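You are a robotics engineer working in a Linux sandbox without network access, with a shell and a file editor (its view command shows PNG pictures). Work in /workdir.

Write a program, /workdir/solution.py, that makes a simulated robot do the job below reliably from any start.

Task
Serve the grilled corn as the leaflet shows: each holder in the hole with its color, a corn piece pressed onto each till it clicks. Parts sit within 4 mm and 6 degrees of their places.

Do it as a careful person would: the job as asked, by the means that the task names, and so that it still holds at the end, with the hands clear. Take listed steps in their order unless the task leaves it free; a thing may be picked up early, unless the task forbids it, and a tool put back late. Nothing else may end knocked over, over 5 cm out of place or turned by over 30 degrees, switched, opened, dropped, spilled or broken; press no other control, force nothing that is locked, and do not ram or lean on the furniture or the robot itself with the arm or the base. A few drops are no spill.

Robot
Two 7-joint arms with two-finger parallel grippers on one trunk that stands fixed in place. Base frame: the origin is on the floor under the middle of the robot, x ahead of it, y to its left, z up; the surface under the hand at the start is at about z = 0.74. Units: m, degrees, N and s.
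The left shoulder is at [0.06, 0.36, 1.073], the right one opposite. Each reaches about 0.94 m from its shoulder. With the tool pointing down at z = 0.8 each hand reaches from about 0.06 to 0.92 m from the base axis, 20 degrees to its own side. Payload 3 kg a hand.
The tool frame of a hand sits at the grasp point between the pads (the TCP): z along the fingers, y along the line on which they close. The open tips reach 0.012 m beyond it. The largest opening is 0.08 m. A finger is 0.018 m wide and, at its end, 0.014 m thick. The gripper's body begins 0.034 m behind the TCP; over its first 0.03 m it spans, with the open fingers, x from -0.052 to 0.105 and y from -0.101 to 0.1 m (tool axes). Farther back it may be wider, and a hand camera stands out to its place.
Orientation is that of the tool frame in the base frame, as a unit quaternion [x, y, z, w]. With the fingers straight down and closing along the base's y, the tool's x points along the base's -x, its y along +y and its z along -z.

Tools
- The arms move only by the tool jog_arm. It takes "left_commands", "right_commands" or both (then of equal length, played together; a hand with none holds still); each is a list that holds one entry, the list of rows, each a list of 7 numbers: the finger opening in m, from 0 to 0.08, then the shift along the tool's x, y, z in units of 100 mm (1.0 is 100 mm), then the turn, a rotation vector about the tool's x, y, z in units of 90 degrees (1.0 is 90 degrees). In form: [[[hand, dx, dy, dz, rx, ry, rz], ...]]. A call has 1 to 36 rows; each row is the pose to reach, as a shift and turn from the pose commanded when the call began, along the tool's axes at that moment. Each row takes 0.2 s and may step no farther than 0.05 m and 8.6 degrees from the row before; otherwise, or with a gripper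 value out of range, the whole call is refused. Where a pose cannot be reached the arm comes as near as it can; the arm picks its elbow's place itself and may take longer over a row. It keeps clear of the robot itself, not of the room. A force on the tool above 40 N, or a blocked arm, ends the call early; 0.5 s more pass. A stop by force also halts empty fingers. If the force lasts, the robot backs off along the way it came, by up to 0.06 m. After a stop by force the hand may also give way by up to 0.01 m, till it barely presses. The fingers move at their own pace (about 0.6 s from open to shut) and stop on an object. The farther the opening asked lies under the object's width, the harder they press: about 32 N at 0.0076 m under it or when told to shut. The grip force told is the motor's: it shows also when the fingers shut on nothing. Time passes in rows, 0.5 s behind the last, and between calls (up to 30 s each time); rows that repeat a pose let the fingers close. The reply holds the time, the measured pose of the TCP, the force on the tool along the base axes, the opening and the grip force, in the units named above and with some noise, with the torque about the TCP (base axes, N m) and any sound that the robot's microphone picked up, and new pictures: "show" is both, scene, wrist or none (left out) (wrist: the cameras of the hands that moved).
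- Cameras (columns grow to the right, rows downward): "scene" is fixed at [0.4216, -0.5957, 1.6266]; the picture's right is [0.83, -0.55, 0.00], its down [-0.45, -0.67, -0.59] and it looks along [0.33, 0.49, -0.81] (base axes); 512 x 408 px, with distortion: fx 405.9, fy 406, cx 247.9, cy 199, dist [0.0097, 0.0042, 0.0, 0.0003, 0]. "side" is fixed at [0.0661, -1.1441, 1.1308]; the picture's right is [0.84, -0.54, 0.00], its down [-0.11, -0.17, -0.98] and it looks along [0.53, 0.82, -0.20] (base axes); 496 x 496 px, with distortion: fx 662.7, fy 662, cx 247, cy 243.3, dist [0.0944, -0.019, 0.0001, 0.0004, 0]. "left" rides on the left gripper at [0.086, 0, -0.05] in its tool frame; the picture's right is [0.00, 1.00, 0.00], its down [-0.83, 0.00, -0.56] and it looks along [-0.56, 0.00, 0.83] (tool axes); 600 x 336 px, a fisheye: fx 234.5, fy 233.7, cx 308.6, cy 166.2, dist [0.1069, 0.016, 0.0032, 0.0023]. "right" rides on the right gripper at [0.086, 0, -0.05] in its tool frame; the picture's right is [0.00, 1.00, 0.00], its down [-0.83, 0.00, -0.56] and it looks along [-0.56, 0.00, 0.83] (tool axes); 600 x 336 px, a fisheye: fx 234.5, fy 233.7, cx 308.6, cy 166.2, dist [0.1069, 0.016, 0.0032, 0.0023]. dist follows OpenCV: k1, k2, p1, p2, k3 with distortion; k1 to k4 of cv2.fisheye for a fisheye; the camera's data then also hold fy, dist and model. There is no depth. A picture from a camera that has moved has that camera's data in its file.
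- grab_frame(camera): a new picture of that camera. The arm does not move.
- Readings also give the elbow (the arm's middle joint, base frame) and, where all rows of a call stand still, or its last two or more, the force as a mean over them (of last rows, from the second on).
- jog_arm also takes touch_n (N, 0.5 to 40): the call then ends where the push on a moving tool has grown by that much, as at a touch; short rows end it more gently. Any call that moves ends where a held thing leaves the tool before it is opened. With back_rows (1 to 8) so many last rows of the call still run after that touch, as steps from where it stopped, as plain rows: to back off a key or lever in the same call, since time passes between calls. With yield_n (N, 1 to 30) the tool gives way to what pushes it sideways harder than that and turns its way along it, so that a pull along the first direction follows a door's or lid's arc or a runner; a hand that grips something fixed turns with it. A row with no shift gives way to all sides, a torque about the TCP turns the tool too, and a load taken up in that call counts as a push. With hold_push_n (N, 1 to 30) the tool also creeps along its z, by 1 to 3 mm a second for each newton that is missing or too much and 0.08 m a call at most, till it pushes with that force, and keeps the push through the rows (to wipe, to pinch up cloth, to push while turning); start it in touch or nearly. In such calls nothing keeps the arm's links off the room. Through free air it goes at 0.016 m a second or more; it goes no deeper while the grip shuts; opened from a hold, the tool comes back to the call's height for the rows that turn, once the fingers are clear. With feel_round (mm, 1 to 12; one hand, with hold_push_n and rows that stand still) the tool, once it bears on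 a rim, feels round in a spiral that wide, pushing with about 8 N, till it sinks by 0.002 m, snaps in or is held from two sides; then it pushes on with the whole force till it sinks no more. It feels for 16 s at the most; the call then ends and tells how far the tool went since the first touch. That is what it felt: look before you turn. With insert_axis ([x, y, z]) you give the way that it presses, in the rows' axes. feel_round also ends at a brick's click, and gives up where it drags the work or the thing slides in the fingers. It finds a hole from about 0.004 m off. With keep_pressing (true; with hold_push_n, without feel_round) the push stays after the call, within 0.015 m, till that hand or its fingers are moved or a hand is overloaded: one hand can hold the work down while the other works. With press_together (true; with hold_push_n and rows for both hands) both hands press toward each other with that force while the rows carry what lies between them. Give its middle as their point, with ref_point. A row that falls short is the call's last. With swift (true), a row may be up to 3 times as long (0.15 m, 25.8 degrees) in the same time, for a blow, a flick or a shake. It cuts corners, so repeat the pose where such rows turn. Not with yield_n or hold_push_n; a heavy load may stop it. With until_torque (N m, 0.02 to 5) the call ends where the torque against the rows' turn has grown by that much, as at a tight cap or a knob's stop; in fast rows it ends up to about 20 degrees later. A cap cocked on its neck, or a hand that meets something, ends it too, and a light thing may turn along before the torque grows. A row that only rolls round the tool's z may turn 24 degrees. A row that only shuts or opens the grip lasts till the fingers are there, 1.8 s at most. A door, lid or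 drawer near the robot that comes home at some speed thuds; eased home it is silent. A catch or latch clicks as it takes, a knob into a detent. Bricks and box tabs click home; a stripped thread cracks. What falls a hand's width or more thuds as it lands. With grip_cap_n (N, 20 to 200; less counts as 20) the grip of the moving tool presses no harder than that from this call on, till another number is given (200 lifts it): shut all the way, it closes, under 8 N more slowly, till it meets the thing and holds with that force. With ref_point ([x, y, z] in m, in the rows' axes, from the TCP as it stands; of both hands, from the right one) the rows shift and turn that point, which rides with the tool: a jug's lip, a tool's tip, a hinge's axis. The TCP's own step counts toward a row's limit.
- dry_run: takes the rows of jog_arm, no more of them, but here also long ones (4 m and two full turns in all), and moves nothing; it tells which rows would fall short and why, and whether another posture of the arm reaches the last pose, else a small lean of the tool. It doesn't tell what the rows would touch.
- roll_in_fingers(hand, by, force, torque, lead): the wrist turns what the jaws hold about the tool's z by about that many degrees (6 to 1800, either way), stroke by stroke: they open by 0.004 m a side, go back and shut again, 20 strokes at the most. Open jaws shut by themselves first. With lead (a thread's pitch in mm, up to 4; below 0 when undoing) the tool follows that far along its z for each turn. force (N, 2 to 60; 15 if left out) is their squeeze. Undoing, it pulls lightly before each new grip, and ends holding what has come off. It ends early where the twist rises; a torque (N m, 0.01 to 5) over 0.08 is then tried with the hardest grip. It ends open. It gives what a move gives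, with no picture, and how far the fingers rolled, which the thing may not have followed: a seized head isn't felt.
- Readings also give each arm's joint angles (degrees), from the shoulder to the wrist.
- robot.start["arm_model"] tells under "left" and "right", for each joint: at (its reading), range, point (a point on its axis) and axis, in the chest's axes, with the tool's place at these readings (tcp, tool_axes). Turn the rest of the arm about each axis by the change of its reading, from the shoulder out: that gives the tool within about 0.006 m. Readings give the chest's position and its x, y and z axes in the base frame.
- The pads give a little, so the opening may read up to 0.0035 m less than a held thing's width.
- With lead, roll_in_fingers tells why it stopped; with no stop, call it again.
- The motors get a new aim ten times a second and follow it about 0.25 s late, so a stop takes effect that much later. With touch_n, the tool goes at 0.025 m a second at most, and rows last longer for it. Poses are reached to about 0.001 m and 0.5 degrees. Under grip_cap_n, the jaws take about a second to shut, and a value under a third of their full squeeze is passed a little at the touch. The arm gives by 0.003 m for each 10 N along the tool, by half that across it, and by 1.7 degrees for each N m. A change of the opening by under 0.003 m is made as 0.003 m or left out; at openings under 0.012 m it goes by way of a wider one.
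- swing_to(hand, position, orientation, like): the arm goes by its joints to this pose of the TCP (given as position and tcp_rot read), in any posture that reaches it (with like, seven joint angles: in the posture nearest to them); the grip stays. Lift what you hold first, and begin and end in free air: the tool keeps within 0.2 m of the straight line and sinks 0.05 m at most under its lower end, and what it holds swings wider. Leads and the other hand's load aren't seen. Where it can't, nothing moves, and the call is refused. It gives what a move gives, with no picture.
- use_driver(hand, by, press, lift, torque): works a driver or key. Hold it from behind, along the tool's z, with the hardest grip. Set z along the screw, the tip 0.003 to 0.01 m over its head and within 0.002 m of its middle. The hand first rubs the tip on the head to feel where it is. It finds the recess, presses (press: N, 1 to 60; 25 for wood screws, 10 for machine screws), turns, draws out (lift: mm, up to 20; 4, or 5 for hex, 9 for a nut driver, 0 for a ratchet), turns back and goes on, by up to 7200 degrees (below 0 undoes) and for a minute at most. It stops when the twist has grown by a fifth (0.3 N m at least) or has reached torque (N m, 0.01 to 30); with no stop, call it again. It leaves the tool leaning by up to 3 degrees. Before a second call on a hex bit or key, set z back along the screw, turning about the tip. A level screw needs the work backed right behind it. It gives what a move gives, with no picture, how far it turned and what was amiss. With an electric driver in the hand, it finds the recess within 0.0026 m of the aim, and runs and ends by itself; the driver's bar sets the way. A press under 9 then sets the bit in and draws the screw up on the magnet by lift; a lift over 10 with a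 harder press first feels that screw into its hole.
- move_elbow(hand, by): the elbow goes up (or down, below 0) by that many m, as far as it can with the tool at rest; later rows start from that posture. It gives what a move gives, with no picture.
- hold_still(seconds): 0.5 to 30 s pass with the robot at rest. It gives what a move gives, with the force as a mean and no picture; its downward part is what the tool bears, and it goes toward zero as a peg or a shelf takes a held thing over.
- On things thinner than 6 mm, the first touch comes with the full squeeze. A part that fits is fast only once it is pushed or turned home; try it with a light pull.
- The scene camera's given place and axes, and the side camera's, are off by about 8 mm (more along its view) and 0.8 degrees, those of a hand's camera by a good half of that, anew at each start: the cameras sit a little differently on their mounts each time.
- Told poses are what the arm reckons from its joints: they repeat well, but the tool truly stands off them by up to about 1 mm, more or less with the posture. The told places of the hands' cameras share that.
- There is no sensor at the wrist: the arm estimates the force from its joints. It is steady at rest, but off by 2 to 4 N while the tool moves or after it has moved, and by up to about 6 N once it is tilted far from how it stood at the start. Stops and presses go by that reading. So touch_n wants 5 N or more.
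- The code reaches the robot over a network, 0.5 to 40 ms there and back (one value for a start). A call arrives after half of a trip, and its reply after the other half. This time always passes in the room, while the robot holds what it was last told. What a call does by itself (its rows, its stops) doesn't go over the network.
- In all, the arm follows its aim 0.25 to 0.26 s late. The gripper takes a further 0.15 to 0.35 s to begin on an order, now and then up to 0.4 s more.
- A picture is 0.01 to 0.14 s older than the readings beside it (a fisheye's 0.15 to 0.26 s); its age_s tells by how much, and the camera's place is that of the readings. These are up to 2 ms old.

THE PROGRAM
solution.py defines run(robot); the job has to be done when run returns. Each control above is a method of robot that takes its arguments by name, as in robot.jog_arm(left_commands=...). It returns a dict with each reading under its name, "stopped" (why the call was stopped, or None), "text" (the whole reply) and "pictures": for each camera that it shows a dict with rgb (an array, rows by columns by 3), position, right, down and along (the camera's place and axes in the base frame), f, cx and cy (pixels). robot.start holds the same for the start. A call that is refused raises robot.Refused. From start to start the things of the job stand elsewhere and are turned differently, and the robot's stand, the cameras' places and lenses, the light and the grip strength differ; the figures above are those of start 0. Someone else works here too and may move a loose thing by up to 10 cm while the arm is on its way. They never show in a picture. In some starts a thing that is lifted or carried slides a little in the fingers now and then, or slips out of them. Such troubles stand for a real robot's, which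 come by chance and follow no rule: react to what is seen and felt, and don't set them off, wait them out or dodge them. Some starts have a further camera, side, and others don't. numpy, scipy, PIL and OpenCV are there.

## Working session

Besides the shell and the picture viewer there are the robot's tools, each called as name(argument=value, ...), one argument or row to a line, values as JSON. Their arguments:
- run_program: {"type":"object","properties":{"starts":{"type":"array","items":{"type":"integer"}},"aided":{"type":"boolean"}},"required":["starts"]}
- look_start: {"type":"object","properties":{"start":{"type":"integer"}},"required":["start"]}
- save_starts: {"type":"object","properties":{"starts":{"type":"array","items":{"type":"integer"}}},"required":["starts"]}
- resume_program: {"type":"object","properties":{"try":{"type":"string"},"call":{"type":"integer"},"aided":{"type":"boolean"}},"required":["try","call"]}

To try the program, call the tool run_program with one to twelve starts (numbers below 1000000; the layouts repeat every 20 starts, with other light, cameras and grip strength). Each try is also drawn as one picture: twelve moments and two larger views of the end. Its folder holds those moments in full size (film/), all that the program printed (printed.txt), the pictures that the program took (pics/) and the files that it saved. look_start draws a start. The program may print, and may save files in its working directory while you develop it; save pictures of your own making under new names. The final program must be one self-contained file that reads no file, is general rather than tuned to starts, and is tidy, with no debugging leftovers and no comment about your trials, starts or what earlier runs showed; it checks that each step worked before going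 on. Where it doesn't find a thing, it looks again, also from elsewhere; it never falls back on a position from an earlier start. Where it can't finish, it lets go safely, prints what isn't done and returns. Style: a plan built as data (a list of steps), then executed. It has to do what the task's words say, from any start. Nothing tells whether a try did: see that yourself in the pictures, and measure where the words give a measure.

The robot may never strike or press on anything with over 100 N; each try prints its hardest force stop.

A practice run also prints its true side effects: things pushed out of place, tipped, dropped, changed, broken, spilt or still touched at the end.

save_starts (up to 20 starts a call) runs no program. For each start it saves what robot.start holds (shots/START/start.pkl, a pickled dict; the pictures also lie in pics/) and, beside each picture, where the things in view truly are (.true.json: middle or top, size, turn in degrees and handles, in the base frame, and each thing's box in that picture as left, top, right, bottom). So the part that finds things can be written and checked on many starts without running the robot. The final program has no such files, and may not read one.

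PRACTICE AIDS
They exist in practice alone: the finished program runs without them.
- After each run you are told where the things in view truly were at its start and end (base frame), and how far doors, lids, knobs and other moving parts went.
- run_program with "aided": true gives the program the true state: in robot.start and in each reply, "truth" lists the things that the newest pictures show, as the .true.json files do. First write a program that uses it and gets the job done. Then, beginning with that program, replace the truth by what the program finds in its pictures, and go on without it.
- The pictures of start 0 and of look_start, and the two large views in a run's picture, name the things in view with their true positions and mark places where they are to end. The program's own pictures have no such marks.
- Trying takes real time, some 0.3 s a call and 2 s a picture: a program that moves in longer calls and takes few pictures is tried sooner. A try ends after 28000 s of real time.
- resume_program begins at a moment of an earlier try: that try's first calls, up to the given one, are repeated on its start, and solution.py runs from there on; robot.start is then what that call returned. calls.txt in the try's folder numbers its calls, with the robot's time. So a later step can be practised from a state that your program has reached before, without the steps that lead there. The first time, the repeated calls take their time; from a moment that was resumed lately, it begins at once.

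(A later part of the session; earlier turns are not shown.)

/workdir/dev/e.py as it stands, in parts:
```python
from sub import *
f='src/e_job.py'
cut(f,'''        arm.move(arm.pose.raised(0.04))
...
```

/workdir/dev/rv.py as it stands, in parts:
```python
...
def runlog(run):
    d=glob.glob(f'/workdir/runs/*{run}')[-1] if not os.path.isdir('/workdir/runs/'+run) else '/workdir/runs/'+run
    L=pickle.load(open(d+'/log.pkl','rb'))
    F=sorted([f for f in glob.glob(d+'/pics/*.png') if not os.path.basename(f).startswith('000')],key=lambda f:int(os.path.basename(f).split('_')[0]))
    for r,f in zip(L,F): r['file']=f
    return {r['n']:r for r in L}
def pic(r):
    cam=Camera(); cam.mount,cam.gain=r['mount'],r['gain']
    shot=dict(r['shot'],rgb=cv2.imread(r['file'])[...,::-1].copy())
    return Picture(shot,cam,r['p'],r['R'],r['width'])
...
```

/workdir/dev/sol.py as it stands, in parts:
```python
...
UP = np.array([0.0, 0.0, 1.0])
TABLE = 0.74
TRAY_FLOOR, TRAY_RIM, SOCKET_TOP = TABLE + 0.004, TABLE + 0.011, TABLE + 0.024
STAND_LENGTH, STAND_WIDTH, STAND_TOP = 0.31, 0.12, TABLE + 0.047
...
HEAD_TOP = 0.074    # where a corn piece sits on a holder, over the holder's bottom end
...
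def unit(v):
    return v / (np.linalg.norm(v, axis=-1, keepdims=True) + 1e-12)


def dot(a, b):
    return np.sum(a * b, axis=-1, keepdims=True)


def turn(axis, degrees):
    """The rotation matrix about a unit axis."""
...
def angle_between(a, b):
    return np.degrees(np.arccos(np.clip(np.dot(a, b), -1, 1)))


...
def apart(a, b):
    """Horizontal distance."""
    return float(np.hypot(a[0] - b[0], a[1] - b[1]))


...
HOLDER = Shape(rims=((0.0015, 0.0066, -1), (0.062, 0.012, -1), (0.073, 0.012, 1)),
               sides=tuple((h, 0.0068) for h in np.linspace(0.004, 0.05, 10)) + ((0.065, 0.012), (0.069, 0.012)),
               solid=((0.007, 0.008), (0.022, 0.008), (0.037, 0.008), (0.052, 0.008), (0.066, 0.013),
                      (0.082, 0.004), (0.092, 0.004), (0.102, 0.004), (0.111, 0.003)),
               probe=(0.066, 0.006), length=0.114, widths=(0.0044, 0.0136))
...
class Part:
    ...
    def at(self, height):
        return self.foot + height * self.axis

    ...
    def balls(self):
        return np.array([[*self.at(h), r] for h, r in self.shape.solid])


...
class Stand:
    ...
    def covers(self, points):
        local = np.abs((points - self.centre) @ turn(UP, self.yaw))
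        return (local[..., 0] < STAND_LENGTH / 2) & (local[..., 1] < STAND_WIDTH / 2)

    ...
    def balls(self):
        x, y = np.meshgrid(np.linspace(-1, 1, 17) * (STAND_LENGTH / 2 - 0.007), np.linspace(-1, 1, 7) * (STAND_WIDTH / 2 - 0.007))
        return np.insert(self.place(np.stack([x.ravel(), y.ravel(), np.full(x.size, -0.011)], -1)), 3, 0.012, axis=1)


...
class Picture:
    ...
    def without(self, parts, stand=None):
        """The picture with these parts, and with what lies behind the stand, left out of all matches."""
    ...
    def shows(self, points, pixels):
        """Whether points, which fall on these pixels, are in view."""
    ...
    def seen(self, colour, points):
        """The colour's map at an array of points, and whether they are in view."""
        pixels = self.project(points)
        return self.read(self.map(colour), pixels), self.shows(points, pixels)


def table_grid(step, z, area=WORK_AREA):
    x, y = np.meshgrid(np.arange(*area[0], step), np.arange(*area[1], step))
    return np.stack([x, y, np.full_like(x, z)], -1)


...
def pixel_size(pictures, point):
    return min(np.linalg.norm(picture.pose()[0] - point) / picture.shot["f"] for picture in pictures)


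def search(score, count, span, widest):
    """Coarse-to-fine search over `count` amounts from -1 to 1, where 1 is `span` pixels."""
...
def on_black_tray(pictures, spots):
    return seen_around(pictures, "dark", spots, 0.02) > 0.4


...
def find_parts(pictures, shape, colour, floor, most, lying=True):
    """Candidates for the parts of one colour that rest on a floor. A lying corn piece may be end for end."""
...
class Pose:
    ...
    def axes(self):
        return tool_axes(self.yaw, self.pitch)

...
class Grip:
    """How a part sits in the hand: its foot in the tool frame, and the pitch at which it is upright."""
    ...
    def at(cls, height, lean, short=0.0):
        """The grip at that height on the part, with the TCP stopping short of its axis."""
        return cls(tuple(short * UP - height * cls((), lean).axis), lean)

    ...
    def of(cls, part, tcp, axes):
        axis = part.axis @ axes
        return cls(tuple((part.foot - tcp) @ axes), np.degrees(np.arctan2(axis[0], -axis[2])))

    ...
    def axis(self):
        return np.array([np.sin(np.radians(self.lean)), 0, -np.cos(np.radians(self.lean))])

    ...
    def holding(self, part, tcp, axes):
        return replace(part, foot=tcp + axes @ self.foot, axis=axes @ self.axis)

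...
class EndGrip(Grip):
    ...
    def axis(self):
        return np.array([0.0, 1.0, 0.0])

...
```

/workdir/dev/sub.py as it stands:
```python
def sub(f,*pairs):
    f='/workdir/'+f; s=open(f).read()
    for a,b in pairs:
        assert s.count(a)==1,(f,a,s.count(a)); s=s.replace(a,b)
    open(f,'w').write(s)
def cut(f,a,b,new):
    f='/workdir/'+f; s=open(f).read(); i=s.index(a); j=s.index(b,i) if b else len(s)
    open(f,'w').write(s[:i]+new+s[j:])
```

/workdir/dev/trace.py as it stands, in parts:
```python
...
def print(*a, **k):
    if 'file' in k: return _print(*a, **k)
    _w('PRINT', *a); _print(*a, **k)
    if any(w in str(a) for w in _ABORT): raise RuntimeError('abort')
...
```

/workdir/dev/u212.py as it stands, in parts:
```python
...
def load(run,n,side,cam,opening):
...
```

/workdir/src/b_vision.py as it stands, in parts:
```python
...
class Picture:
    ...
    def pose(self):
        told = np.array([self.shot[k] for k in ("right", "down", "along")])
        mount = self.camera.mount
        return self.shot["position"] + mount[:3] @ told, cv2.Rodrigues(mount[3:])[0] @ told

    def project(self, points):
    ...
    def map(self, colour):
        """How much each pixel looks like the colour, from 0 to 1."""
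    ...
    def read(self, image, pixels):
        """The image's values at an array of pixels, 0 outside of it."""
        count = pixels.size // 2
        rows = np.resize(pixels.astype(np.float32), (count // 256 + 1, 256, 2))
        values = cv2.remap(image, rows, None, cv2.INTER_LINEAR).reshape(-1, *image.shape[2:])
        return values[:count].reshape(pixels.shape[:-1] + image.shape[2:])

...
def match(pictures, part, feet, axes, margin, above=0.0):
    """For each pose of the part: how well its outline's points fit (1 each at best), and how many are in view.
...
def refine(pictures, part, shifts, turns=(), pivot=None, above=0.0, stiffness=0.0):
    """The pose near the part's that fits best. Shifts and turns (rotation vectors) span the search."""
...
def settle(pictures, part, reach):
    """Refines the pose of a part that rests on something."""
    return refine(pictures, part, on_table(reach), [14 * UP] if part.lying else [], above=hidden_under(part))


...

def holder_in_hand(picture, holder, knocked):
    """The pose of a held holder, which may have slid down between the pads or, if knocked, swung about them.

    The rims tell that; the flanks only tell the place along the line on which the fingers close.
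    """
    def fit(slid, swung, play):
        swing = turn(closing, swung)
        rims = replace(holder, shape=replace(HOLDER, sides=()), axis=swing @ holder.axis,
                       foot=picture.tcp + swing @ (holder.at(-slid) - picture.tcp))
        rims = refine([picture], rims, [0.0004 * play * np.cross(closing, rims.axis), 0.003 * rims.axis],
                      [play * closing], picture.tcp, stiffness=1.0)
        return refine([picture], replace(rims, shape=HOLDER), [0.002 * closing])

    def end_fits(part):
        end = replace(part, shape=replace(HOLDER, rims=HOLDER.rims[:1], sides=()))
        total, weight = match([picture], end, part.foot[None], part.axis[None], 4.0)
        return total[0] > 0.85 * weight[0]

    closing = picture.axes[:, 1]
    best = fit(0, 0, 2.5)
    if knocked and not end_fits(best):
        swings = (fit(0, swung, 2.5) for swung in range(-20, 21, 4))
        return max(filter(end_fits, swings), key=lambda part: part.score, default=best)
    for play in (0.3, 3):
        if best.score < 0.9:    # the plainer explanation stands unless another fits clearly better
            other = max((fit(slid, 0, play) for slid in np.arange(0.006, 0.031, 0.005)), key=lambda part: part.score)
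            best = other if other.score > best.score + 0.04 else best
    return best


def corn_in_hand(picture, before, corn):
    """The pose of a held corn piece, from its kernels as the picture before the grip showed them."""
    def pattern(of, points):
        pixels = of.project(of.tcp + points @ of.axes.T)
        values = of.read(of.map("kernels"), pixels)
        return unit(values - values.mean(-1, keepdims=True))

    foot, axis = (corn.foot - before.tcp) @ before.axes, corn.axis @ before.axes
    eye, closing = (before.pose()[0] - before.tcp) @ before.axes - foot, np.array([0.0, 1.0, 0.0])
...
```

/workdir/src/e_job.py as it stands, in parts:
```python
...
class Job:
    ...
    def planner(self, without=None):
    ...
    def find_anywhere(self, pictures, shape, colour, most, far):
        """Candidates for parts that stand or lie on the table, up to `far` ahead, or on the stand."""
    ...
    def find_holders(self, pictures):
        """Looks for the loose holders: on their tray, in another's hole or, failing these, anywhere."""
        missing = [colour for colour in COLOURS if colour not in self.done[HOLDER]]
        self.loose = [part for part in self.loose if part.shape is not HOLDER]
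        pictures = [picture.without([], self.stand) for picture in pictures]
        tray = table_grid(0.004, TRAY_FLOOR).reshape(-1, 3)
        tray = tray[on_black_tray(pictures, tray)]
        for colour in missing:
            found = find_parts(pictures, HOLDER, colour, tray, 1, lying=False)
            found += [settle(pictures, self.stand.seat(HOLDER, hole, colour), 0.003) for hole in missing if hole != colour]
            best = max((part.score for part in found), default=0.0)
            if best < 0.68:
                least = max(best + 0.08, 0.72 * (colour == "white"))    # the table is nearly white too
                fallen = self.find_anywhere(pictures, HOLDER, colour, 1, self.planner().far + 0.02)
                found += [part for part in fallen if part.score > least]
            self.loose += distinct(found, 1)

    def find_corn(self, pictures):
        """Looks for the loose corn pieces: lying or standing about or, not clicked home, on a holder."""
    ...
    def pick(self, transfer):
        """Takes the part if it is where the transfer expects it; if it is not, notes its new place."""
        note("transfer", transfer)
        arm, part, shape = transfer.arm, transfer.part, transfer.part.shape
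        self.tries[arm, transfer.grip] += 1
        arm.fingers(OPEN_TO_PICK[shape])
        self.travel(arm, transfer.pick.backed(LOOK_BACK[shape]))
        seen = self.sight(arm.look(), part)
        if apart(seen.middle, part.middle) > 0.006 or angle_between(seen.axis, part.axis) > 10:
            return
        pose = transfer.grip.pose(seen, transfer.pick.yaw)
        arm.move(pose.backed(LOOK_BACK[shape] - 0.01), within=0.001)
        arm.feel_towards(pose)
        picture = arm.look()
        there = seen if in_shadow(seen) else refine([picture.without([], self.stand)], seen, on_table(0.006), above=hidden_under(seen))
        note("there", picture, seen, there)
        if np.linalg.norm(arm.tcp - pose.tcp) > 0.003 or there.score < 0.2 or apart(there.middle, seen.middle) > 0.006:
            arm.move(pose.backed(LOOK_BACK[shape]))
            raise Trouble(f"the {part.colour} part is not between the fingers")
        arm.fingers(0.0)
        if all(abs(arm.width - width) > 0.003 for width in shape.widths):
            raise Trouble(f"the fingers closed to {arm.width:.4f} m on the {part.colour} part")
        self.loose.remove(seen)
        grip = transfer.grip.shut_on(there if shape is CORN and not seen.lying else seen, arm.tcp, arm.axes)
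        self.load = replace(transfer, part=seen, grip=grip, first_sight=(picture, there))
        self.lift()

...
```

View /workdir/view/a.png

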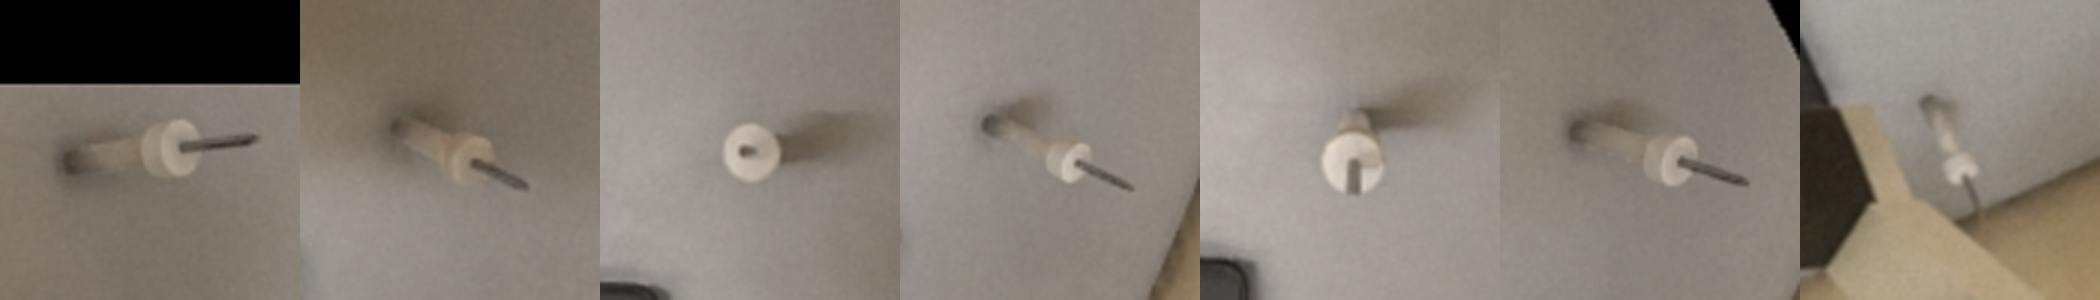

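```bash
cd /workdir/dev; python3 - <<'E'
from sub import *
cut('src/b_vision.py','def holder_in_hand(','def corn_in_hand(','''def close_under_fingers(picture, holder):
    """Whether the top of a held holder's head is dark from the finger tips, as it is unless it has slid."""
    closing, around = picture.axes[:, 1], np.linspace(-0.6, 0.6, 9)[:, None]
    radial = np.cos(around) * np.cross(holder.axis, closing) + np.sin(around) * closing
    tops = holder.at(HEAD_TOP + np.linspace(-0.002, 0.002, 5)[:, None, None])
    face, wall = (picture.read(picture.rgb, picture.project(tops + offsets)).max(-1)
                  for offsets in (0.009 * radial, 0.012 * radial - 0.0035 * holder.axis))
    return np.percentile(face / (wall + 0.001), 80, axis=1).min() < 0.6


def holder_in_hand(picture, holder, knocked):
    """The pose of a held holder, which may have slid down between the pads or, if knocked, swung about them.

    The rims tell that; the flanks only tell the place along the line on which the fingers close.
    """
    def fit(slid, swung, play):
        swing = turn(closing, swung)
        rims = replace(holder, shape=replace(HOLDER, sides=()), axis=swing @ holder.axis,
                       foot=picture.tcp + swing @ (holder.at(-slid) - picture.tcp))
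        rims = refine([picture], rims, [0.0004 * play * np.cross(closing, rims.axis), 0.003 * rims.axis],
                      [play * closing], picture.tcp, stiffness=1.0)
        return refine([picture], replace(rims, shape=HOLDER), [0.002 * closing])

    def end_fits(part):
        end = replace(part, shape=replace(HOLDER, rims=HOLDER.rims[:1], sides=()))
        total, weight = match([picture], end, part.foot[None], part.axis[None], 4.0)
        return total[0] > 0.85 * weight[0]

    closing = picture.axes[:, 1]
    best = fit(0, 0, 2.5)
    if knocked and not end_fits(best):
        swings = (fit(0, swung, 2.5) for swung in range(-20, 21, 4))
        return max(filter(end_fits, swings), key=lambda part: part.score, default=best)
    if close_under_fingers(picture, holder):
        return best
    slides = HEAD_TOP + np.arange(0.02, 0.046, 0.005) - np.dot(picture.tcp - holder.foot, holder.axis)
    for play in (0.3, 3):
        if best.score < 0.9:    # the plainer explanation stands unless another fits clearly better
            other = max((fit(slid, 0, play) for slid in slides), key=lambda part: part.score)
            best = other if other.score > best.score + 0.04 else best
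    return best


''')
E
cat > he4.py <<'E'
from rv import *
from multiprocessing import Pool
D=pickle.load(open('held.pkl','rb'))
def one(i):
    d=D[i]; P=pic(d['rec']); h=Grip(*d['grip']).holding(Part(HOLDER,d['col'],UP,UP),P.tcp,P.axes)
    f=holder_in_hand(P,h,False); g=Grip.of(f,P.tcp,P.axes); f2=holder_in_hand(P,g.holding(f,P.tcp,P.axes),False)
    return close_under_fingers(P,h),*[(x.score,(x.middle-d['centre'])@P.axes*1e3,angle_between(x.axis,UP)-d['tilt']) for x in (f,f2)]
if __name__=='__main__':
    idx=[i for i,d in enumerate(D) if (d['col']=='white' or i%3==0 or d['e'][2]>.003) and abs(d['e'][0])<0.0055 and (d['tilt']<=2)]
    with Pool(2) as p: R=dict(zip(idx,p.map(one,idx)))
    for white in (True,False):
        for slid in (False,True):
            I=[i for i in R if (D[i]['col']=='white')==white and (D[i]['e'][2]>.003)==slid]
            for j in (1,2):
                E=np.array([R[i][j][1] for i in I]); print(white,slid,len(I),'close',sum(R[i][0] for i in I),'sd',E.std(0),'max',abs(E).max(0),'tilt',np.percentile([R[i][j][2] for i in I],[50,95,100]))
    for i in R:
        if abs(R[i][1][1]).max()>3.2: print(D[i]['run'],D[i]['k'],D[i]['col'],R[i])
E
OMP_NUM_THREADS=1 python3 he4.py; SOL=sol python3 u212.py | tail -11
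```

```text
True False 142 close 142 sd [0.79 0.74 0.65] max [2.46 2.13 2.27] tilt [0.31 0.69 1.29]
True False 142 close 142 sd [0.79 0.74 0.61] max [2.45 2.15 1.77] tilt [0.32 0.75 1.17]
True True 18 close 2 sd [1.18 0.78 5.87] max [ 2.83  1.7  18.72] tilt [0.28 0.74 1.08]
True True 18 close 2 sd [1.37 0.81 5.43] max [ 3.32  1.72 18.54] tilt [0.65 1.6  3.04]
False False 208 close 205 sd [0.87 0.72 0.61] max [2.76 2.06 1.79] tilt [0.32 0.8  1.41]
False False 208 close 205 sd [0.91 0.73 0.61] max [2.85 2.06 2.07] tilt [0.37 0.96 2.9 ]
False True 50 close 0 sd [1.31 0.94 1.62] max [3.34 1.86 6.68] tilt [0.22 2.69 3.  ]
False True 50 close 0 sd [1.17 0.94 1.08] max [3.52 1.86 3.18] tilt [0.53 2.78 3.85]
015_start43 139 blue (np.False_, (np.float32(0.9052878), array([-1.87,  0.18,  6.68]), np.float64(0.7161223904701286)), (np.float32(0.8873478), array([-1.74,  0.03,  2.81]), np.float64(0.8227880084889265)))
021_start3 52 white (np.False_, (np.float32(0.6108575), array([  1.46,   0.35, -15.59]), np.float64(0.23929194152195188)), (np.float32(0.6030519), array([  1.23,   0.3 , -13.65]), np.float64(0.6367080584774278)))
021_start3 112 green (np.False_, (np.float32(0.71368206), array([-3.07, -0.82,  3.61]), np.float64(2.707255249708588)), (np.float32(0.7336902), array([-3.52, -0.9 ,  3.18]), np.float64(3.6460777592177456)))
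021_start3 115 green (np.False_, (np.float32(0.7156675), array([-3.34,  1.33,  2.2 ]), np.float64(2.660058047484806)), (np.float32(0.71891207), array([-3.08,  1.3 ,  1.99]), np.float64(2.7667155589906764)))
021_start3 266 purple (np.False_, (np.float32(0.87581563), array([-2.83,  0.39,  3.97]), np.float64(3.0021726060185494)), (np.float32(0.8663792), array([-2.48,  0.46,  2.8 ]), np.float64(2.7890057554776204)))
022_start5 74 white (np.False_, (np.float32(0.4754088), array([  1.36,  -0.82, -10.12]), np.float64(0.4260732048876141)), (np.float32(0.4901247), array([  0.56,  -0.8 , -11.78]), np.float64(1.2408259131040602)))
023_start12 584 white (np.False_, (np.float32(0.65714747), array([  0.3 ,  -0.55, -18.72]), np.float64(0.6822709209057728)), (np.float32(0.66481775), array([  0.31,  -0.55, -18.54]), np.float64(0.6399529335253531)))
029_start12 192 white (np.True_, (np.float32(0.8004868), array([ 2.3 , -0.31, -3.28]), np.float64(0.5868672145768937)), (np.float32(0.8014708), array([ 2.25, -0.33, -3.17]), np.float64(0.6992868205285357)))
029_start12 196 white (np.True_, (np.float32(0.9120279), array([ 2.83,  0.14, -3.32]), np.float64(1.0791754438603298)), (np.float32(0.9060163), array([ 2.75,  0.27, -3.02]), np.float64(1.2042197412553723)))
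029_start8 115 white (np.False_, (np.float32(0.7332016), array([ -0.28,   0.73, -13.1 ]), np.float64(0.4929253016233734)), (np.float32(0.7868461), array([-3.32,  0.83,  2.74]), np.float64(3.043317565221843)))
93 0.83 [ 0.13  0.04 88.39] -0.5
98 0.77 [-0.07  0.13 88.41] -0.4
   ring [675.43 -20.21 787.3 ] 1.0 [675.5  -20.35 787.3 ] foot [674.9  -22.03 840.42]
111 0.85 [ 1.12  0.23 88.1 ] -1.1
113 0.84 [ 1.08  0.02 88.19] -1.1
117 0.84 [ 0.98  0.2  88.15] -1.0
   ring [675.19 -20.44 787.3 ] 1.0 [675.5  -20.35 787.3 ] foot [670.98 -17.1  850.66]
129 0.81 [ 2.51  0.18 88.17] -2.0
131 0.86 [ 2.7  -0.   87.82] -2.0
135 0.85 [ 2.37  0.15 88.43] -1.9
   ring [675.29 -20.42 787.3 ] 1.0 [675.5  -20.35 787.3 ] foot [670.29 -17.79 849.22]
```

```bash
cd /workdir/dev; cat > wd.py <<'E'
from rv import *
for d in sorted(glob.glob('/workdir/runs/0*/log.pkl')):
    run=d.split('/')[-2]
    if int(run[:3])<14: continue
    L=runlog(run); seen={}
    for k in sorted(L):
        r=L[k]
        for t in r.get('truth') or []:
            if 'white corn' in t['name'] and (t['tilt']>30 or abs(t['centre'][2]-0.797)<0.002) and r['width']>0.02 and r['p'][2]>1.0:
                seen.setdefault((tuple(np.round(t['centre'],2)),t['tilt']),[]).append(k)
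    for s,k in seen.items(): print(run,np.array(s[0]),s[1],k[:14])
E
python3 wd.py; cat holderdrop.py
```

```text
018_start12 [0.73 0.02 0.75] 85 [135, 138, 140, 143, 145, 147, 149, 151, 153, 157, 159, 161, 164, 167]
018_start4 [0.79 0.01 0.75] 85 [141, 143, 145, 148, 150, 152, 154, 156, 158, 163, 165, 167, 169, 172]
018_start7 [0.64 0.07 0.75] 85 [141, 143, 145, 149, 151, 153, 155, 157, 159, 164, 166, 168, 170, 173]
019_start12 [0.7  0.05 0.8 ] 0 [85, 88, 90, 92, 94, 97, 99, 101, 110, 112, 115, 118, 120, 124]
023_start12 [ 0.68 -0.02  0.8 ] 85 [716, 718, 721, 724, 726, 730, 732, 734]
029_start12 [0.72 0.12 0.8 ] 0 [81, 84, 86, 88, 90, 93, 95, 97, 105, 107, 110, 113, 115, 119]

_deliver = Job.deliver; _D = dict(rng=np.random.default_rng(), n=0)
_D['at'] = {int(_D['rng'].integers(0, 2)), int(_D['rng'].integers(4, 6))}
def _dd(self):
    rng = _D['rng']; _D['n'] += 1
    if _D['n'] - 1 in _D['at']:
        load = self.load; arm = load.arm
        if rng.random() < 0.4:
            arm.move(arm.pose.raised(rng.uniform(0.0, 0.05)))
        else:
            arm.move(arm.pose.at_height(0.955))
            arm.move(arm.pose.towards(load.place.at_height(0.955), rng.uniform(0.0, 0.9)))
        _w('   !! DROP', load.part.colour, arm.tcp * 1000)
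        arm.fingers(0.06)
        raise Slip('dropped')
    return _deliver(self)
_dd.__name__ = 'deliver'; Job.deliver = _dd
_fill = Job.fill
def _fl(self, shape, hole):
    if shape is HOLDER: _fill(self, shape, hole)
_fl.__name__ = 'fill'; Job.fill = _fl
Job.report = lambda self: print(len(self.done[HOLDER]), 'holders in')
```

```bash
cd /workdir/dev; cat > ws.py <<'E'
from rv import *
import re,u212
from multiprocessing import Pool
def spike_darkness(pictures, holder):
    total=[];
    for picture in pictures:
        points=holder.at(np.linspace(0.086,0.106,6)[:,None]); pixels=picture.project(points)
        along=pixels[-1]-pixels[0]
        if np.linalg.norm(along)<4 or picture.shows(points,pixels).min()<0.9: continue
        across=unit(along[::-1]*[1,-1]); w=max(0.0045/pixel_size([picture],points[0]),2.5)
        shifts=np.linspace(-0.6,0.6,5)[:,None,None]*w
        mid,a,b=(picture.read(picture.rgb,pixels+(shifts+s*w)*across).max(-1) for s in (0,-1,1))
        total.append(np.median(1-mid/(np.minimum(a,b)+.01),axis=1).max())
    return np.mean(total) if total else 0.0, len(total)
def cands(P,st):
    spots=table_grid(0.004,TABLE).reshape(-1,3); spots[on_black_tray(P,spots),2]=TRAY_FLOOR
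    on=st.covers(spots); spots[on,2]=STAND_TOP
    far=st.balls()[:,0].max()+0.15
    return [p for fl in (spots[~on&(spots[:,0]<far)],spots[on]) for p in find_parts(P,HOLDER,'white',fl,1)]
def one(a):
    run,ks=a
    L=runlog(run); tr=open(f'/workdir/runs/{run}/trace.txt').read()
    m=re.search(r'#(\d+) stock \[(.*?)\] (\S+)',tr); st=Stand(np.array(list(map(float,m[2].split())))/1e3,float(m[3]))
    if ks is None: k=sorted(L); ks=k[:3]+k[8:11]
    P=[pic(L[k]).without([],st) for k in ks]
    t=[t for k in ks for t in L[k]['truth'] if 'white corn' in t['name']][0]
    return run+' tilt %d '%t['tilt']+' '.join('%s%s%.2f/%.2f(%d)'%('*' if apart(c.middle,t['centre'])<.01 else '~' if apart(c.middle,t['centre'])<.06 else '','L' if c.lying else 'S',c.score,*spike_darkness(P,c)) for c in sorted(cands(P,st),key=lambda c:-c.score) if c.score>.4)
if __name__=='__main__':
    A=[('018_start12',[135,138,140,143,145,147,149,151]),('018_start4',[141,143,145,148,150,152,154,156]),('018_start7',[141,143,145,149,151,153,155,157]),('019_start12',[85,88,90,92,94,97,99,101]),('023_start12',[716,718,721,724,726,730,732,734]),('029_start12',[81,84,86,88,90,93,95,97])]
    A+=[(r.split('/')[-2],None) for p in ('016','020','021') for r in glob.glob(f'/workdir/runs/{p}_*/log.pkl')]
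    with Pool(2) as p:
        for s in p.imap(one,A): print(s)
E
OMP_NUM_THREADS=1 timeout 570 python3 ws.py
```

```text
018_start12 tilt 85 *L0.87/-0.02(4) ~L0.73/0.01(6) L0.72/-0.01(5) L0.69/-0.01(6) L0.58/0.01(6) L0.55/0.09(6) L0.51/0.09(6)
018_start4 tilt 85 *L0.85/0.09(6) ~L0.81/0.01(6) L0.74/-0.06(5) L0.73/-0.01(5) L0.71/0.05(6) L0.65/-0.04(6) L0.63/0.00(5) L0.50/-0.03(6)
018_start7 tilt 85 *L0.86/0.12(6) ~L0.81/0.01(5) L0.70/-0.00(6) ~L0.69/-0.00(7) L0.65/-0.00(6) L0.65/0.01(6) L0.63/-0.02(7) L0.57/-0.03(5)
019_start12 tilt 0 *S0.76/0.21(6) L0.68/-0.01(6) L0.67/-0.01(6) L0.65/-0.01(7) L0.62/0.04(6) L0.60/0.05(6) L0.53/0.09(6) L0.47/-0.04(6)
023_start12 tilt 85 *L0.90/0.12(7) L0.71/0.01(7) ~L0.69/0.01(6) L0.67/-0.01(5) L0.65/-0.01(7) L0.65/-0.01(8) L0.55/-0.02(7) L0.50/-0.01(7)
029_start12 tilt 0 *S0.88/0.17(7) L0.69/-0.00(7) L0.66/-0.01(7) L0.63/-0.01(6) L0.59/0.00(7) L0.57/0.04(6) L0.52/0.08(6) L0.49/-0.05(6)
016_start43 tilt 0 *S0.87/0.47(4) L0.69/-0.01(6) L0.67/-0.02(6) L0.57/-0.02(5) L0.51/0.00(5)
016_start59 tilt 0 *S0.87/0.38(4) L0.72/-0.00(6) L0.68/0.01(6) L0.67/-0.00(6) L0.66/0.02(6) L0.65/0.04(6) L0.62/0.07(6)
016_start44 tilt 0 *S0.75/0.44(4) L0.73/-0.01(5) L0.73/0.04(4) L0.72/-0.02(6) L0.71/-0.13(5) S0.67/0.04(3) L0.65/0.00(5) L0.64/-0.04(6)
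016_start57 tilt 0 *S0.84/0.40(4) L0.72/0.00(3) S0.69/0.07(3) L0.67/-0.01(6) L0.58/0.00(6) L0.58/0.01(6) S0.46/0.02(5) S0.45/-0.01(4)
016_start34 tilt 0 *S0.88/0.40(3) L0.71/-0.01(6) L0.70/-0.01(6) L0.67/-0.06(6) L0.65/-0.05(6) L0.62/-0.04(6) L0.60/-0.05(6) L0.50/0.03(6)
016_start55 tilt 0 *S0.84/0.43(3) L0.72/-0.04(6) L0.66/-0.02(6) S0.59/0.18(4) L0.53/-0.05(6) L0.52/-0.00(6) L0.51/0.00(6) L0.45/-0.04(6)
016_start58 tilt 0 *S0.82/0.38(4) L0.70/-0.02(3) L0.67/-0.01(6) L0.67/-0.01(6) L0.56/0.02(6) L0.56/-0.07(6) L0.49/-0.02(5) L0.47/-0.09(6)
016_start53 tilt 0 *S0.79/0.42(3) L0.69/-0.01(6) L0.69/0.06(6) L0.67/-0.01(6) S0.64/-0.04(4) L0.62/0.03(6) L0.60/0.04(6) L0.47/0.01(6)
016_start56 tilt 0 *S0.76/0.38(3) L0.70/0.00(6) L0.69/-0.01(6) L0.67/-0.00(6) L0.64/0.03(6) L0.63/0.04(6) L0.63/-0.00(6)
016_start48 tilt 0 *S0.80/0.39(4) L0.66/0.01(6) L0.63/-0.01(6) S0.61/-0.12(3) L0.56/0.00(4) S0.45/-0.04(4)
016_start40 tilt 0 *S0.82/0.50(2) L0.69/-0.02(5) L0.68/-0.01(6) S0.67/0.03(4) L0.51/-0.01(6) L0.50/-0.07(6) L0.50/0.00(6) L0.49/0.02(6)
016_start51 tilt 0 *S0.79/0.52(3) L0.71/-0.02(5) L0.70/-0.01(6) L0.70/-0.01(4) L0.66/0.06(6) L0.65/0.03(6) L0.61/0.02(6) L0.56/0.06(6)
020_start69 tilt 0 *S0.79/0.46(5) S0.68/0.03(3) L0.68/-0.02(6) L0.66/-0.02(5) L0.52/-0.04(5) L0.48/0.04(6) L0.44/-0.01(6)
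020_start66 tilt 0 *S0.85/0.51(4) L0.72/-0.01(6) L0.71/-0.00(6) L0.69/-0.01(5)
020_start65 tilt 0 *S0.80/0.46(3) L0.63/0.05(6) L0.63/0.00(5) L0.56/-0.03(5) L0.54/-0.03(6) L0.53/0.04(6) L0.53/-0.01(6) L0.51/0.00(6)
020_start60 tilt 0 *S0.87/0.42(3) L0.70/-0.02(5) L0.69/-0.03(6) L0.68/-0.02(5) L0.54/-0.12(6) L0.51/0.00(6) L0.46/0.00(6) L0.44/0.01(5)
020_start63 tilt 0 *S0.83/0.48(4) L0.71/0.00(4) L0.66/-0.02(6) L0.61/-0.00(6) L0.51/-0.07(5)
020_start62 tilt 0 *S0.88/0.37(3) L0.69/-0.02(6) L0.68/0.01(5) L0.68/-0.03(6) L0.65/-0.07(6) L0.63/-0.01(6) L0.63/-0.06(6) L0.44/-0.03(6)
020_start67 tilt 0 *S0.82/0.38(4) L0.72/-0.01(6) L0.69/0.01(6) L0.69/-0.09(6) L0.67/-0.02(6) L0.64/-0.00(6) L0.61/0.02(6) L0.59/0.10(6)
020_start51 tilt 0 *S0.78/0.52(3) L0.72/-0.01(4) L0.70/-0.02(6) L0.69/-0.01(5) L0.65/0.03(6) L0.63/-0.01(6) L0.61/0.01(6) L0.51/0.02(6)
020_start61 tilt 0 *S0.88/0.40(4) L0.69/-0.02(6) L0.69/-0.02(5) L0.68/-0.01(6) L0.67/-0.02(6) L0.65/-0.02(6) L0.62/-0.01(6) L0.56/0.00(6)
020_start70 tilt 0 *S0.93/0.29(4) L0.74/-0.02(6) L0.73/-0.01(5) L0.72/-0.02(6) L0.69/0.02(6) L0.68/0.02(6) L0.67/-0.00(5) L0.66/0.05(6)
021_start18 tilt 0 *S0.91/0.37(4) L0.70/-0.00(6) L0.69/-0.01(5) L0.63/-0.05(6) L0.54/-0.01(6) L0.51/-0.13(6) L0.50/-0.03(6) L0.48/0.01(5)
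021_start19 tilt 0 *S0.88/0.35(4) L0.70/-0.01(4) L0.70/-0.01(6) L0.68/-0.01(6) L0.66/-0.07(6) L0.65/0.02(6) L0.65/0.05(6)
021_start16 tilt 0 *S0.85/0.34(3) L0.70/-0.01(6) L0.68/-0.01(6) L0.66/-0.01(6) L0.62/0.03(6) L0.61/0.04(6) L0.60/0.04(6)
021_start10 tilt 0 *S0.88/0.36(4) L0.70/-0.01(6) L0.69/-0.01(6) L0.68/-0.01(6) L0.64/0.03(6) L0.60/-0.00(6) L0.60/0.02(6) L0.60/-0.02(6)
021_start1 tilt 0 *S0.88/0.34(4) L0.72/-0.07(6) L0.71/-0.06(6) L0.68/-0.02(6) L0.64/-0.03(6) L0.56/-0.06(6) L0.55/-0.11(6) L0.53/-0.03(6)
021_start13 tilt 0 *S0.84/0.42(3) L0.70/-0.00(3) L0.70/-0.02(5) L0.67/-0.02(6) L0.66/0.03(6) L0.66/0.04(6) L0.64/0.04(5) L0.63/-0.03(6)
021_start7 tilt 0 *S0.80/0.46(4) L0.70/-0.02(6) L0.68/-0.04(6) L0.67/-0.01(6) L0.67/-0.05(6) L0.67/-0.00(6) L0.62/-0.02(6) L0.61/0.03(6)
021_start3 tilt 0 *S0.82/0.51(4) L0.64/-0.01(6) L0.63/-0.00(6) L0.61/-0.01(5) L0.53/0.01(5)
021_start4 tilt 0 *S0.80/0.35(4) L0.74/-0.08(5) L0.71/-0.08(6) L0.68/-0.03(5) L0.67/-0.02(6) L0.62/-0.03(5) L0.60/0.01(5) L0.59/0.11(5)
021_start8 tilt 0 *S0.86/0.42(3) L0.71/-0.03(6) L0.71/-0.01(6) L0.70/-0.02(5) S0.50/0.03(4)
```

```bash
cd /workdir/dev; grep -h "there white" ../runs/0[12]*/trace.txt ../runs/03*/trace.txt | sed 's/.* sc \([-0-9.]*\).*/\1/' | sort -n | head -20 | tr '\n' ' '; echo; grep -h "there \(red\|blue\|green\|purple\)" ../runs/0[12]*/trace.txt | sed 's/.* sc \([-0-9.]*\).*/\1/' | sort -n | head -20 | tr '\n' ' '; echo; grep -n "there white" ../runs/031_start213/trace.txt; n=$(grep "there white" ../runs/031_start213/trace.txt | sed 's/.*#\([0-9]*\).*/\1/' | tr '\n' ' '); python3 rv.py 031_start213 2 1.5 $n
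```

```text
0.10 0.11 0.14 0.17 0.18 0.18 0.20 0.21 0.22 0.22 0.23 0.24 0.25 0.26 0.26 0.26 0.28 0.28 0.34 0.34 
-1.00 -0.99 -0.98 -0.98 -0.66 -0.61 -0.49 -0.45 -0.31 -0.29 -0.19 -0.16 -0.11 -0.05 0.01 0.20 0.22 0.27 0.31 0.39 
24:  131 #74   there white@[782.  232.4 801. ] sc 0.18 err [ 1.  -0.6  0. ] tilt 0/0 [ 2.1 -0.   0. ]
39:  183 #103   there white@[782.  232.4 801. ] sc 0.45 err [ 1.  -0.6  0. ] tilt 0/0 [2.1 0.  0. ]
```

View /workdir/view/a.png

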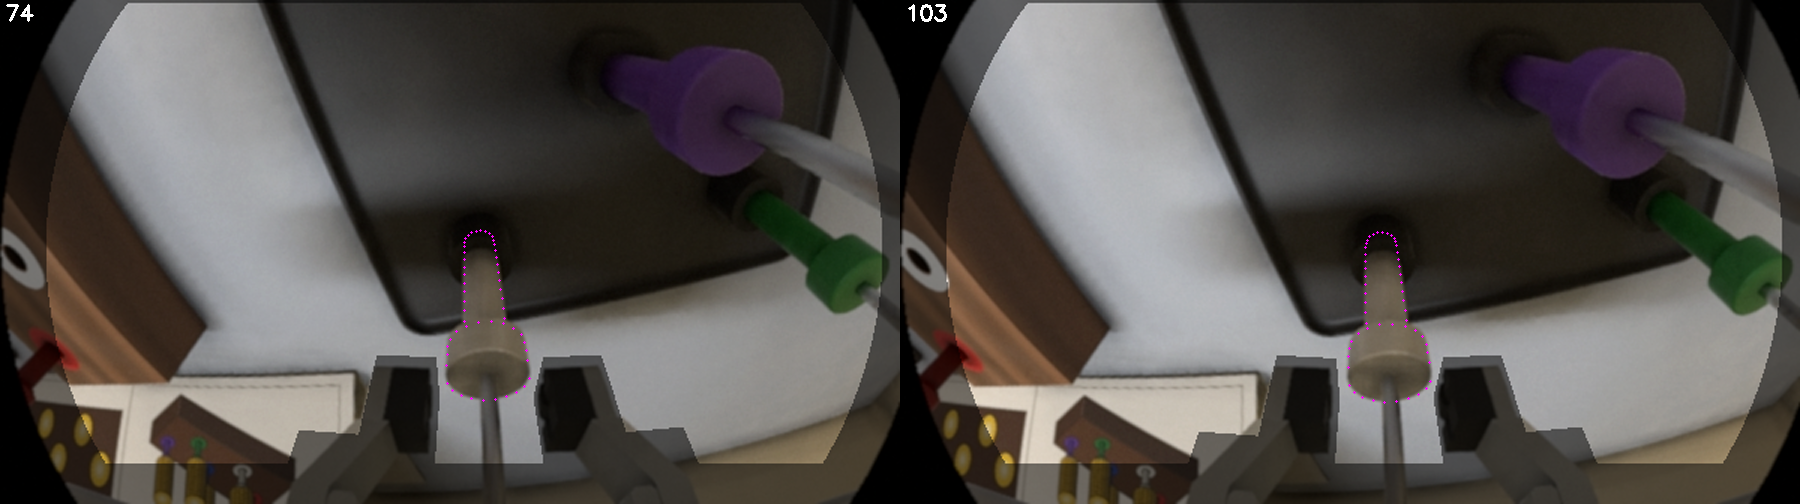

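```bash
cd /workdir/dev; python3 - <<'E'
from sub import *
sub('src/e_job.py',('there.score < 0.2 or','there.score < 0 or'),
('''                least = max(best + 0.08, 0.72 * (colour == "white"))    # the table is nearly white too
                fallen = self.find_anywhere(pictures, HOLDER, colour, 1, self.planner().far + 0.02)
                found += [part for part in fallen if part.score > least]
''','''                fallen = self.find_anywhere(pictures, HOLDER, colour, 1, self.planner().far + 0.02)
                if colour == "white":    # the table is nearly white too, so the spike counts as well
                    fallen = [part for part in fallen if part.score + 0.6 * spike_darkness(pictures, part) > 0.79]
                found += [part for part in fallen if part.score > best + 0.08]
'''))
sub('src/b_vision.py',('def close_under_fingers(','''def spike_darkness(pictures, holder):
    """How much darker a holder's spike looks than what lies on both sides of it."""
    spike, darkness = holder.at(np.linspace(0.086, 0.106, 6)[:, None]), []
    for picture in pictures:
        if picture.shows(spike, picture.project(spike)).all():
            across = unit(np.cross(holder.axis, picture.pose()[0] - holder.foot))
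            pixels = picture.project(spike + np.linspace(-0.006, 0.006, 9)[:, None, None] * across)
            light = picture.read(picture.rgb, pixels).max(-1) + 0.01
            darkness.append(np.median(1 - light[2:-2].min(0) / light[[0, -1]].min(0)))
    return np.mean(darkness or [0.0])


def close_under_fingers('''))
E
python3 - <<'E'
import re
s=open('/workdir/dev/ws.py').read()
s=s[:s.index('def spike_darkness')]+s[s.index('def cands'):]
s=s.replace("%.2f/%.2f(%d)'","%.2f/%.2f=%.2f'").replace("c.score,*spike_darkness(P,c)) for c in sorted(cands(P,st),key=lambda c:-c.score) if c.score>.4","c.score,spike_darkness(P,c),c.score+.6*spike_darkness(P,c)) for c in sorted(cands(P,st),key=lambda c:-c.score-.6*spike_darkness(P,c))[:3]")
open('/workdir/dev/ws.py','w').write(s)
E
OMP_NUM_THREADS=1 timeout 500 python3 ws.py; cat >> u212c.py <<'E'
for Q in (P,P[:3]+P[9:],P[3:6]+P[9:]):
    f=settle(Q,T,0.006); print(f.score,spike_darkness(Q,f))
E
SOL=sol python3 u212c.py | tail -3
```

```text
0.64467925 0.339109
0.581894 0.3005416
0.69827276 0.31751576
```

```bash
cd /workdir/dev; sed -i "s/for p in ('016','020','021')/for p in ('016','020')/" ws.py; OMP_NUM_THREADS=1 timeout 570 python3 -u ws.py
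```

```text
018_start12 tilt 85 *L0.87/-0.05=0.84 ~L0.73/-0.02=0.72 L0.72/-0.07=0.68
018_start4 tilt 85 *L0.85/0.06=0.89 ~L0.81/-0.01=0.80 L0.71/-0.00=0.71
018_start7 tilt 85 *L0.86/0.06=0.89 ~L0.81/-0.01=0.80 L0.70/-0.03=0.69
019_start12 tilt 0 *S0.76/0.19=0.87 L0.68/-0.04=0.66 L0.62/0.03=0.64
023_start12 tilt 85 *L0.90/0.01=0.91 L0.71/0.01=0.71 ~L0.69/-0.05=0.66
029_start12 tilt 0 *S0.88/0.16=0.97 L0.69/-0.04=0.67 L0.63/-0.04=0.61
016_start43 tilt 0 *S0.87/0.41=1.12 L0.69/-0.03=0.67 L0.67/-0.05=0.64
016_start59 tilt 0 *S0.87/0.37=1.09 L0.72/-0.01=0.71 L0.68/-0.08=0.63
016_start44 tilt 0 *S0.75/0.42=1.00 L0.73/0.04=0.76 L0.73/-0.05=0.70
016_start57 tilt 0 *S0.84/0.39=1.07 L0.72/-0.02=0.71 L0.67/-0.04=0.65
016_start34 tilt 0 *S0.88/0.37=1.10 L0.71/-0.04=0.68 L0.70/-0.06=0.67
016_start55 tilt 0 *S0.84/0.42=1.09 L0.72/-0.10=0.65 S0.59/0.11=0.65
016_start58 tilt 0 *S0.82/0.37=1.04 L0.70/-0.06=0.66 L0.67/-0.06=0.64
016_start53 tilt 0 *S0.79/0.43=1.05 L0.69/0.03=0.71 L0.69/-0.03=0.67
016_start56 tilt 0 *S0.76/0.40=0.99 L0.70/-0.04=0.68 L0.69/-0.04=0.66
016_start48 tilt 0 *S0.80/0.39=1.03 L0.66/-0.01=0.66 L0.63/-0.04=0.60
016_start40 tilt 0 *S0.82/0.44=1.08 L0.69/-0.04=0.66 S0.67/-0.06=0.64
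016_start51 tilt 0 *S0.79/0.52=1.10 L0.71/-0.04=0.68 L0.66/0.03=0.68
020_start69 tilt 0 *S0.79/0.45=1.06 L0.68/-0.07=0.64 L0.66/-0.10=0.61
020_start66 tilt 0 *S0.85/0.48=1.14 L0.72/-0.03=0.70 L0.71/-0.04=0.69
020_start65 tilt 0 *S0.80/0.47=1.08 L0.63/-0.00=0.63 L0.63/-0.07=0.59
020_start60 tilt 0 *S0.87/0.40=1.11 L0.69/-0.05=0.66 L0.70/-0.07=0.66
020_start63 tilt 0 *S0.83/0.46=1.11 L0.71/-0.02=0.70 L0.66/-0.05=0.63
020_start62 tilt 0 *S0.88/0.38=1.10 L0.69/-0.04=0.67 L0.68/-0.04=0.65
020_start67 tilt 0 *S0.82/0.37=1.05 L0.69/0.01=0.70 L0.72/-0.05=0.69
020_start51 tilt 0 *S0.78/0.50=1.09 L0.70/-0.04=0.68 L0.72/-0.07=0.68
020_start61 tilt 0 *S0.88/0.40=1.12 L0.69/-0.04=0.67 L0.69/-0.05=0.66
020_start70 tilt 0 *S0.93/0.26=1.08 L0.74/-0.05=0.71 L0.73/-0.06=0.69
```

```bash
cd /workdir; sed -i 's/spike_darkness(pictures, part) > 0.79/spike_darkness(pictures, part) > 0.77/' src/e_job.py; python3 dev/final.py; cp solution.py dev/solution_032.py; diff dev/solution_030.py solution.py
```

```text
unused in shut_on {'part', 'axes', 'tcp'}
1597 lines; longest 139
597a598,619
> def spike_darkness(pictures, holder):
>     """How much darker a holder's spike looks than what lies on both sides of it."""
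>     spike, darkness = holder.at(np.linspace(0.086, 0.106, 6)[:, None]), []
>     for picture in pictures:
>         if picture.shows(spike, picture.project(spike)).all():
>             across = unit(np.cross(holder.axis, picture.pose()[0] - holder.foot))
>             pixels = picture.project(spike + np.linspace(-0.006, 0.006, 9)[:, None, None] * across)
>             light = picture.read(picture.rgb, pixels).max(-1) + 0.01
>             darkness.append(np.median(1 - light[2:-2].min(0) / light[[0, -1]].min(0)))
>     return np.mean(darkness or [0.0])
> 
> 
> def close_under_fingers(picture, holder):
>     """Whether the top of a held holder's head is dark from the finger tips, as it is unless it has slid."""
>     closing, around = picture.axes[:, 1], np.linspace(-0.6, 0.6, 9)[:, None]
>     radial = np.cos(around) * np.cross(holder.axis, closing) + np.sin(around) * closing
>     tops = holder.at(HEAD_TOP + np.linspace(-0.002, 0.002, 5)[:, None, None])
>     face, wall = (picture.read(picture.rgb, picture.project(tops + offsets)).max(-1)
>                   for offsets in (0.009 * radial, 0.012 * radial - 0.0035 * holder.axis))
>     return np.percentile(face / (wall + 0.001), 80, axis=1).min() < 0.6
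> 
> 
620a643,645
>     if close_under_fingers(picture, holder):
>         return best
>     slides = HEAD_TOP + np.arange(0.02, 0.046, 0.005) - np.dot(picture.tcp - holder.foot, holder.axis)
623c648
<             other = max((fit(slid, 0, play) for slid in np.arange(0.006, 0.031, 0.005)), key=lambda part: part.score)
---
>             other = max((fit(slid, 0, play) for slid in slides), key=lambda part: part.score)
1215d1239
<                 least = max(best + 0.08, 0.72 * (colour == "white"))    # the table is nearly white too
1217c1241,1243
<                 found += [part for part in fallen if part.score > least]
---
>                 if colour == "white":    # the table is nearly white too, so the spike counts as well
>                     fallen = [part for part in fallen if part.score + 0.6 * spike_darkness(pictures, part) > 0.77]
>                 found += [part for part in fallen if part.score > best + 0.08]
1362c1388
<         if np.linalg.norm(arm.tcp - pose.tcp) > 0.003 or there.score < 0.2 or apart(there.middle, seen.middle) > 0.006:
---
>         if np.linalg.norm(arm.tcp - pose.tcp) > 0.003 or there.score < 0 or apart(there.middle, seen.middle) > 0.006:
```

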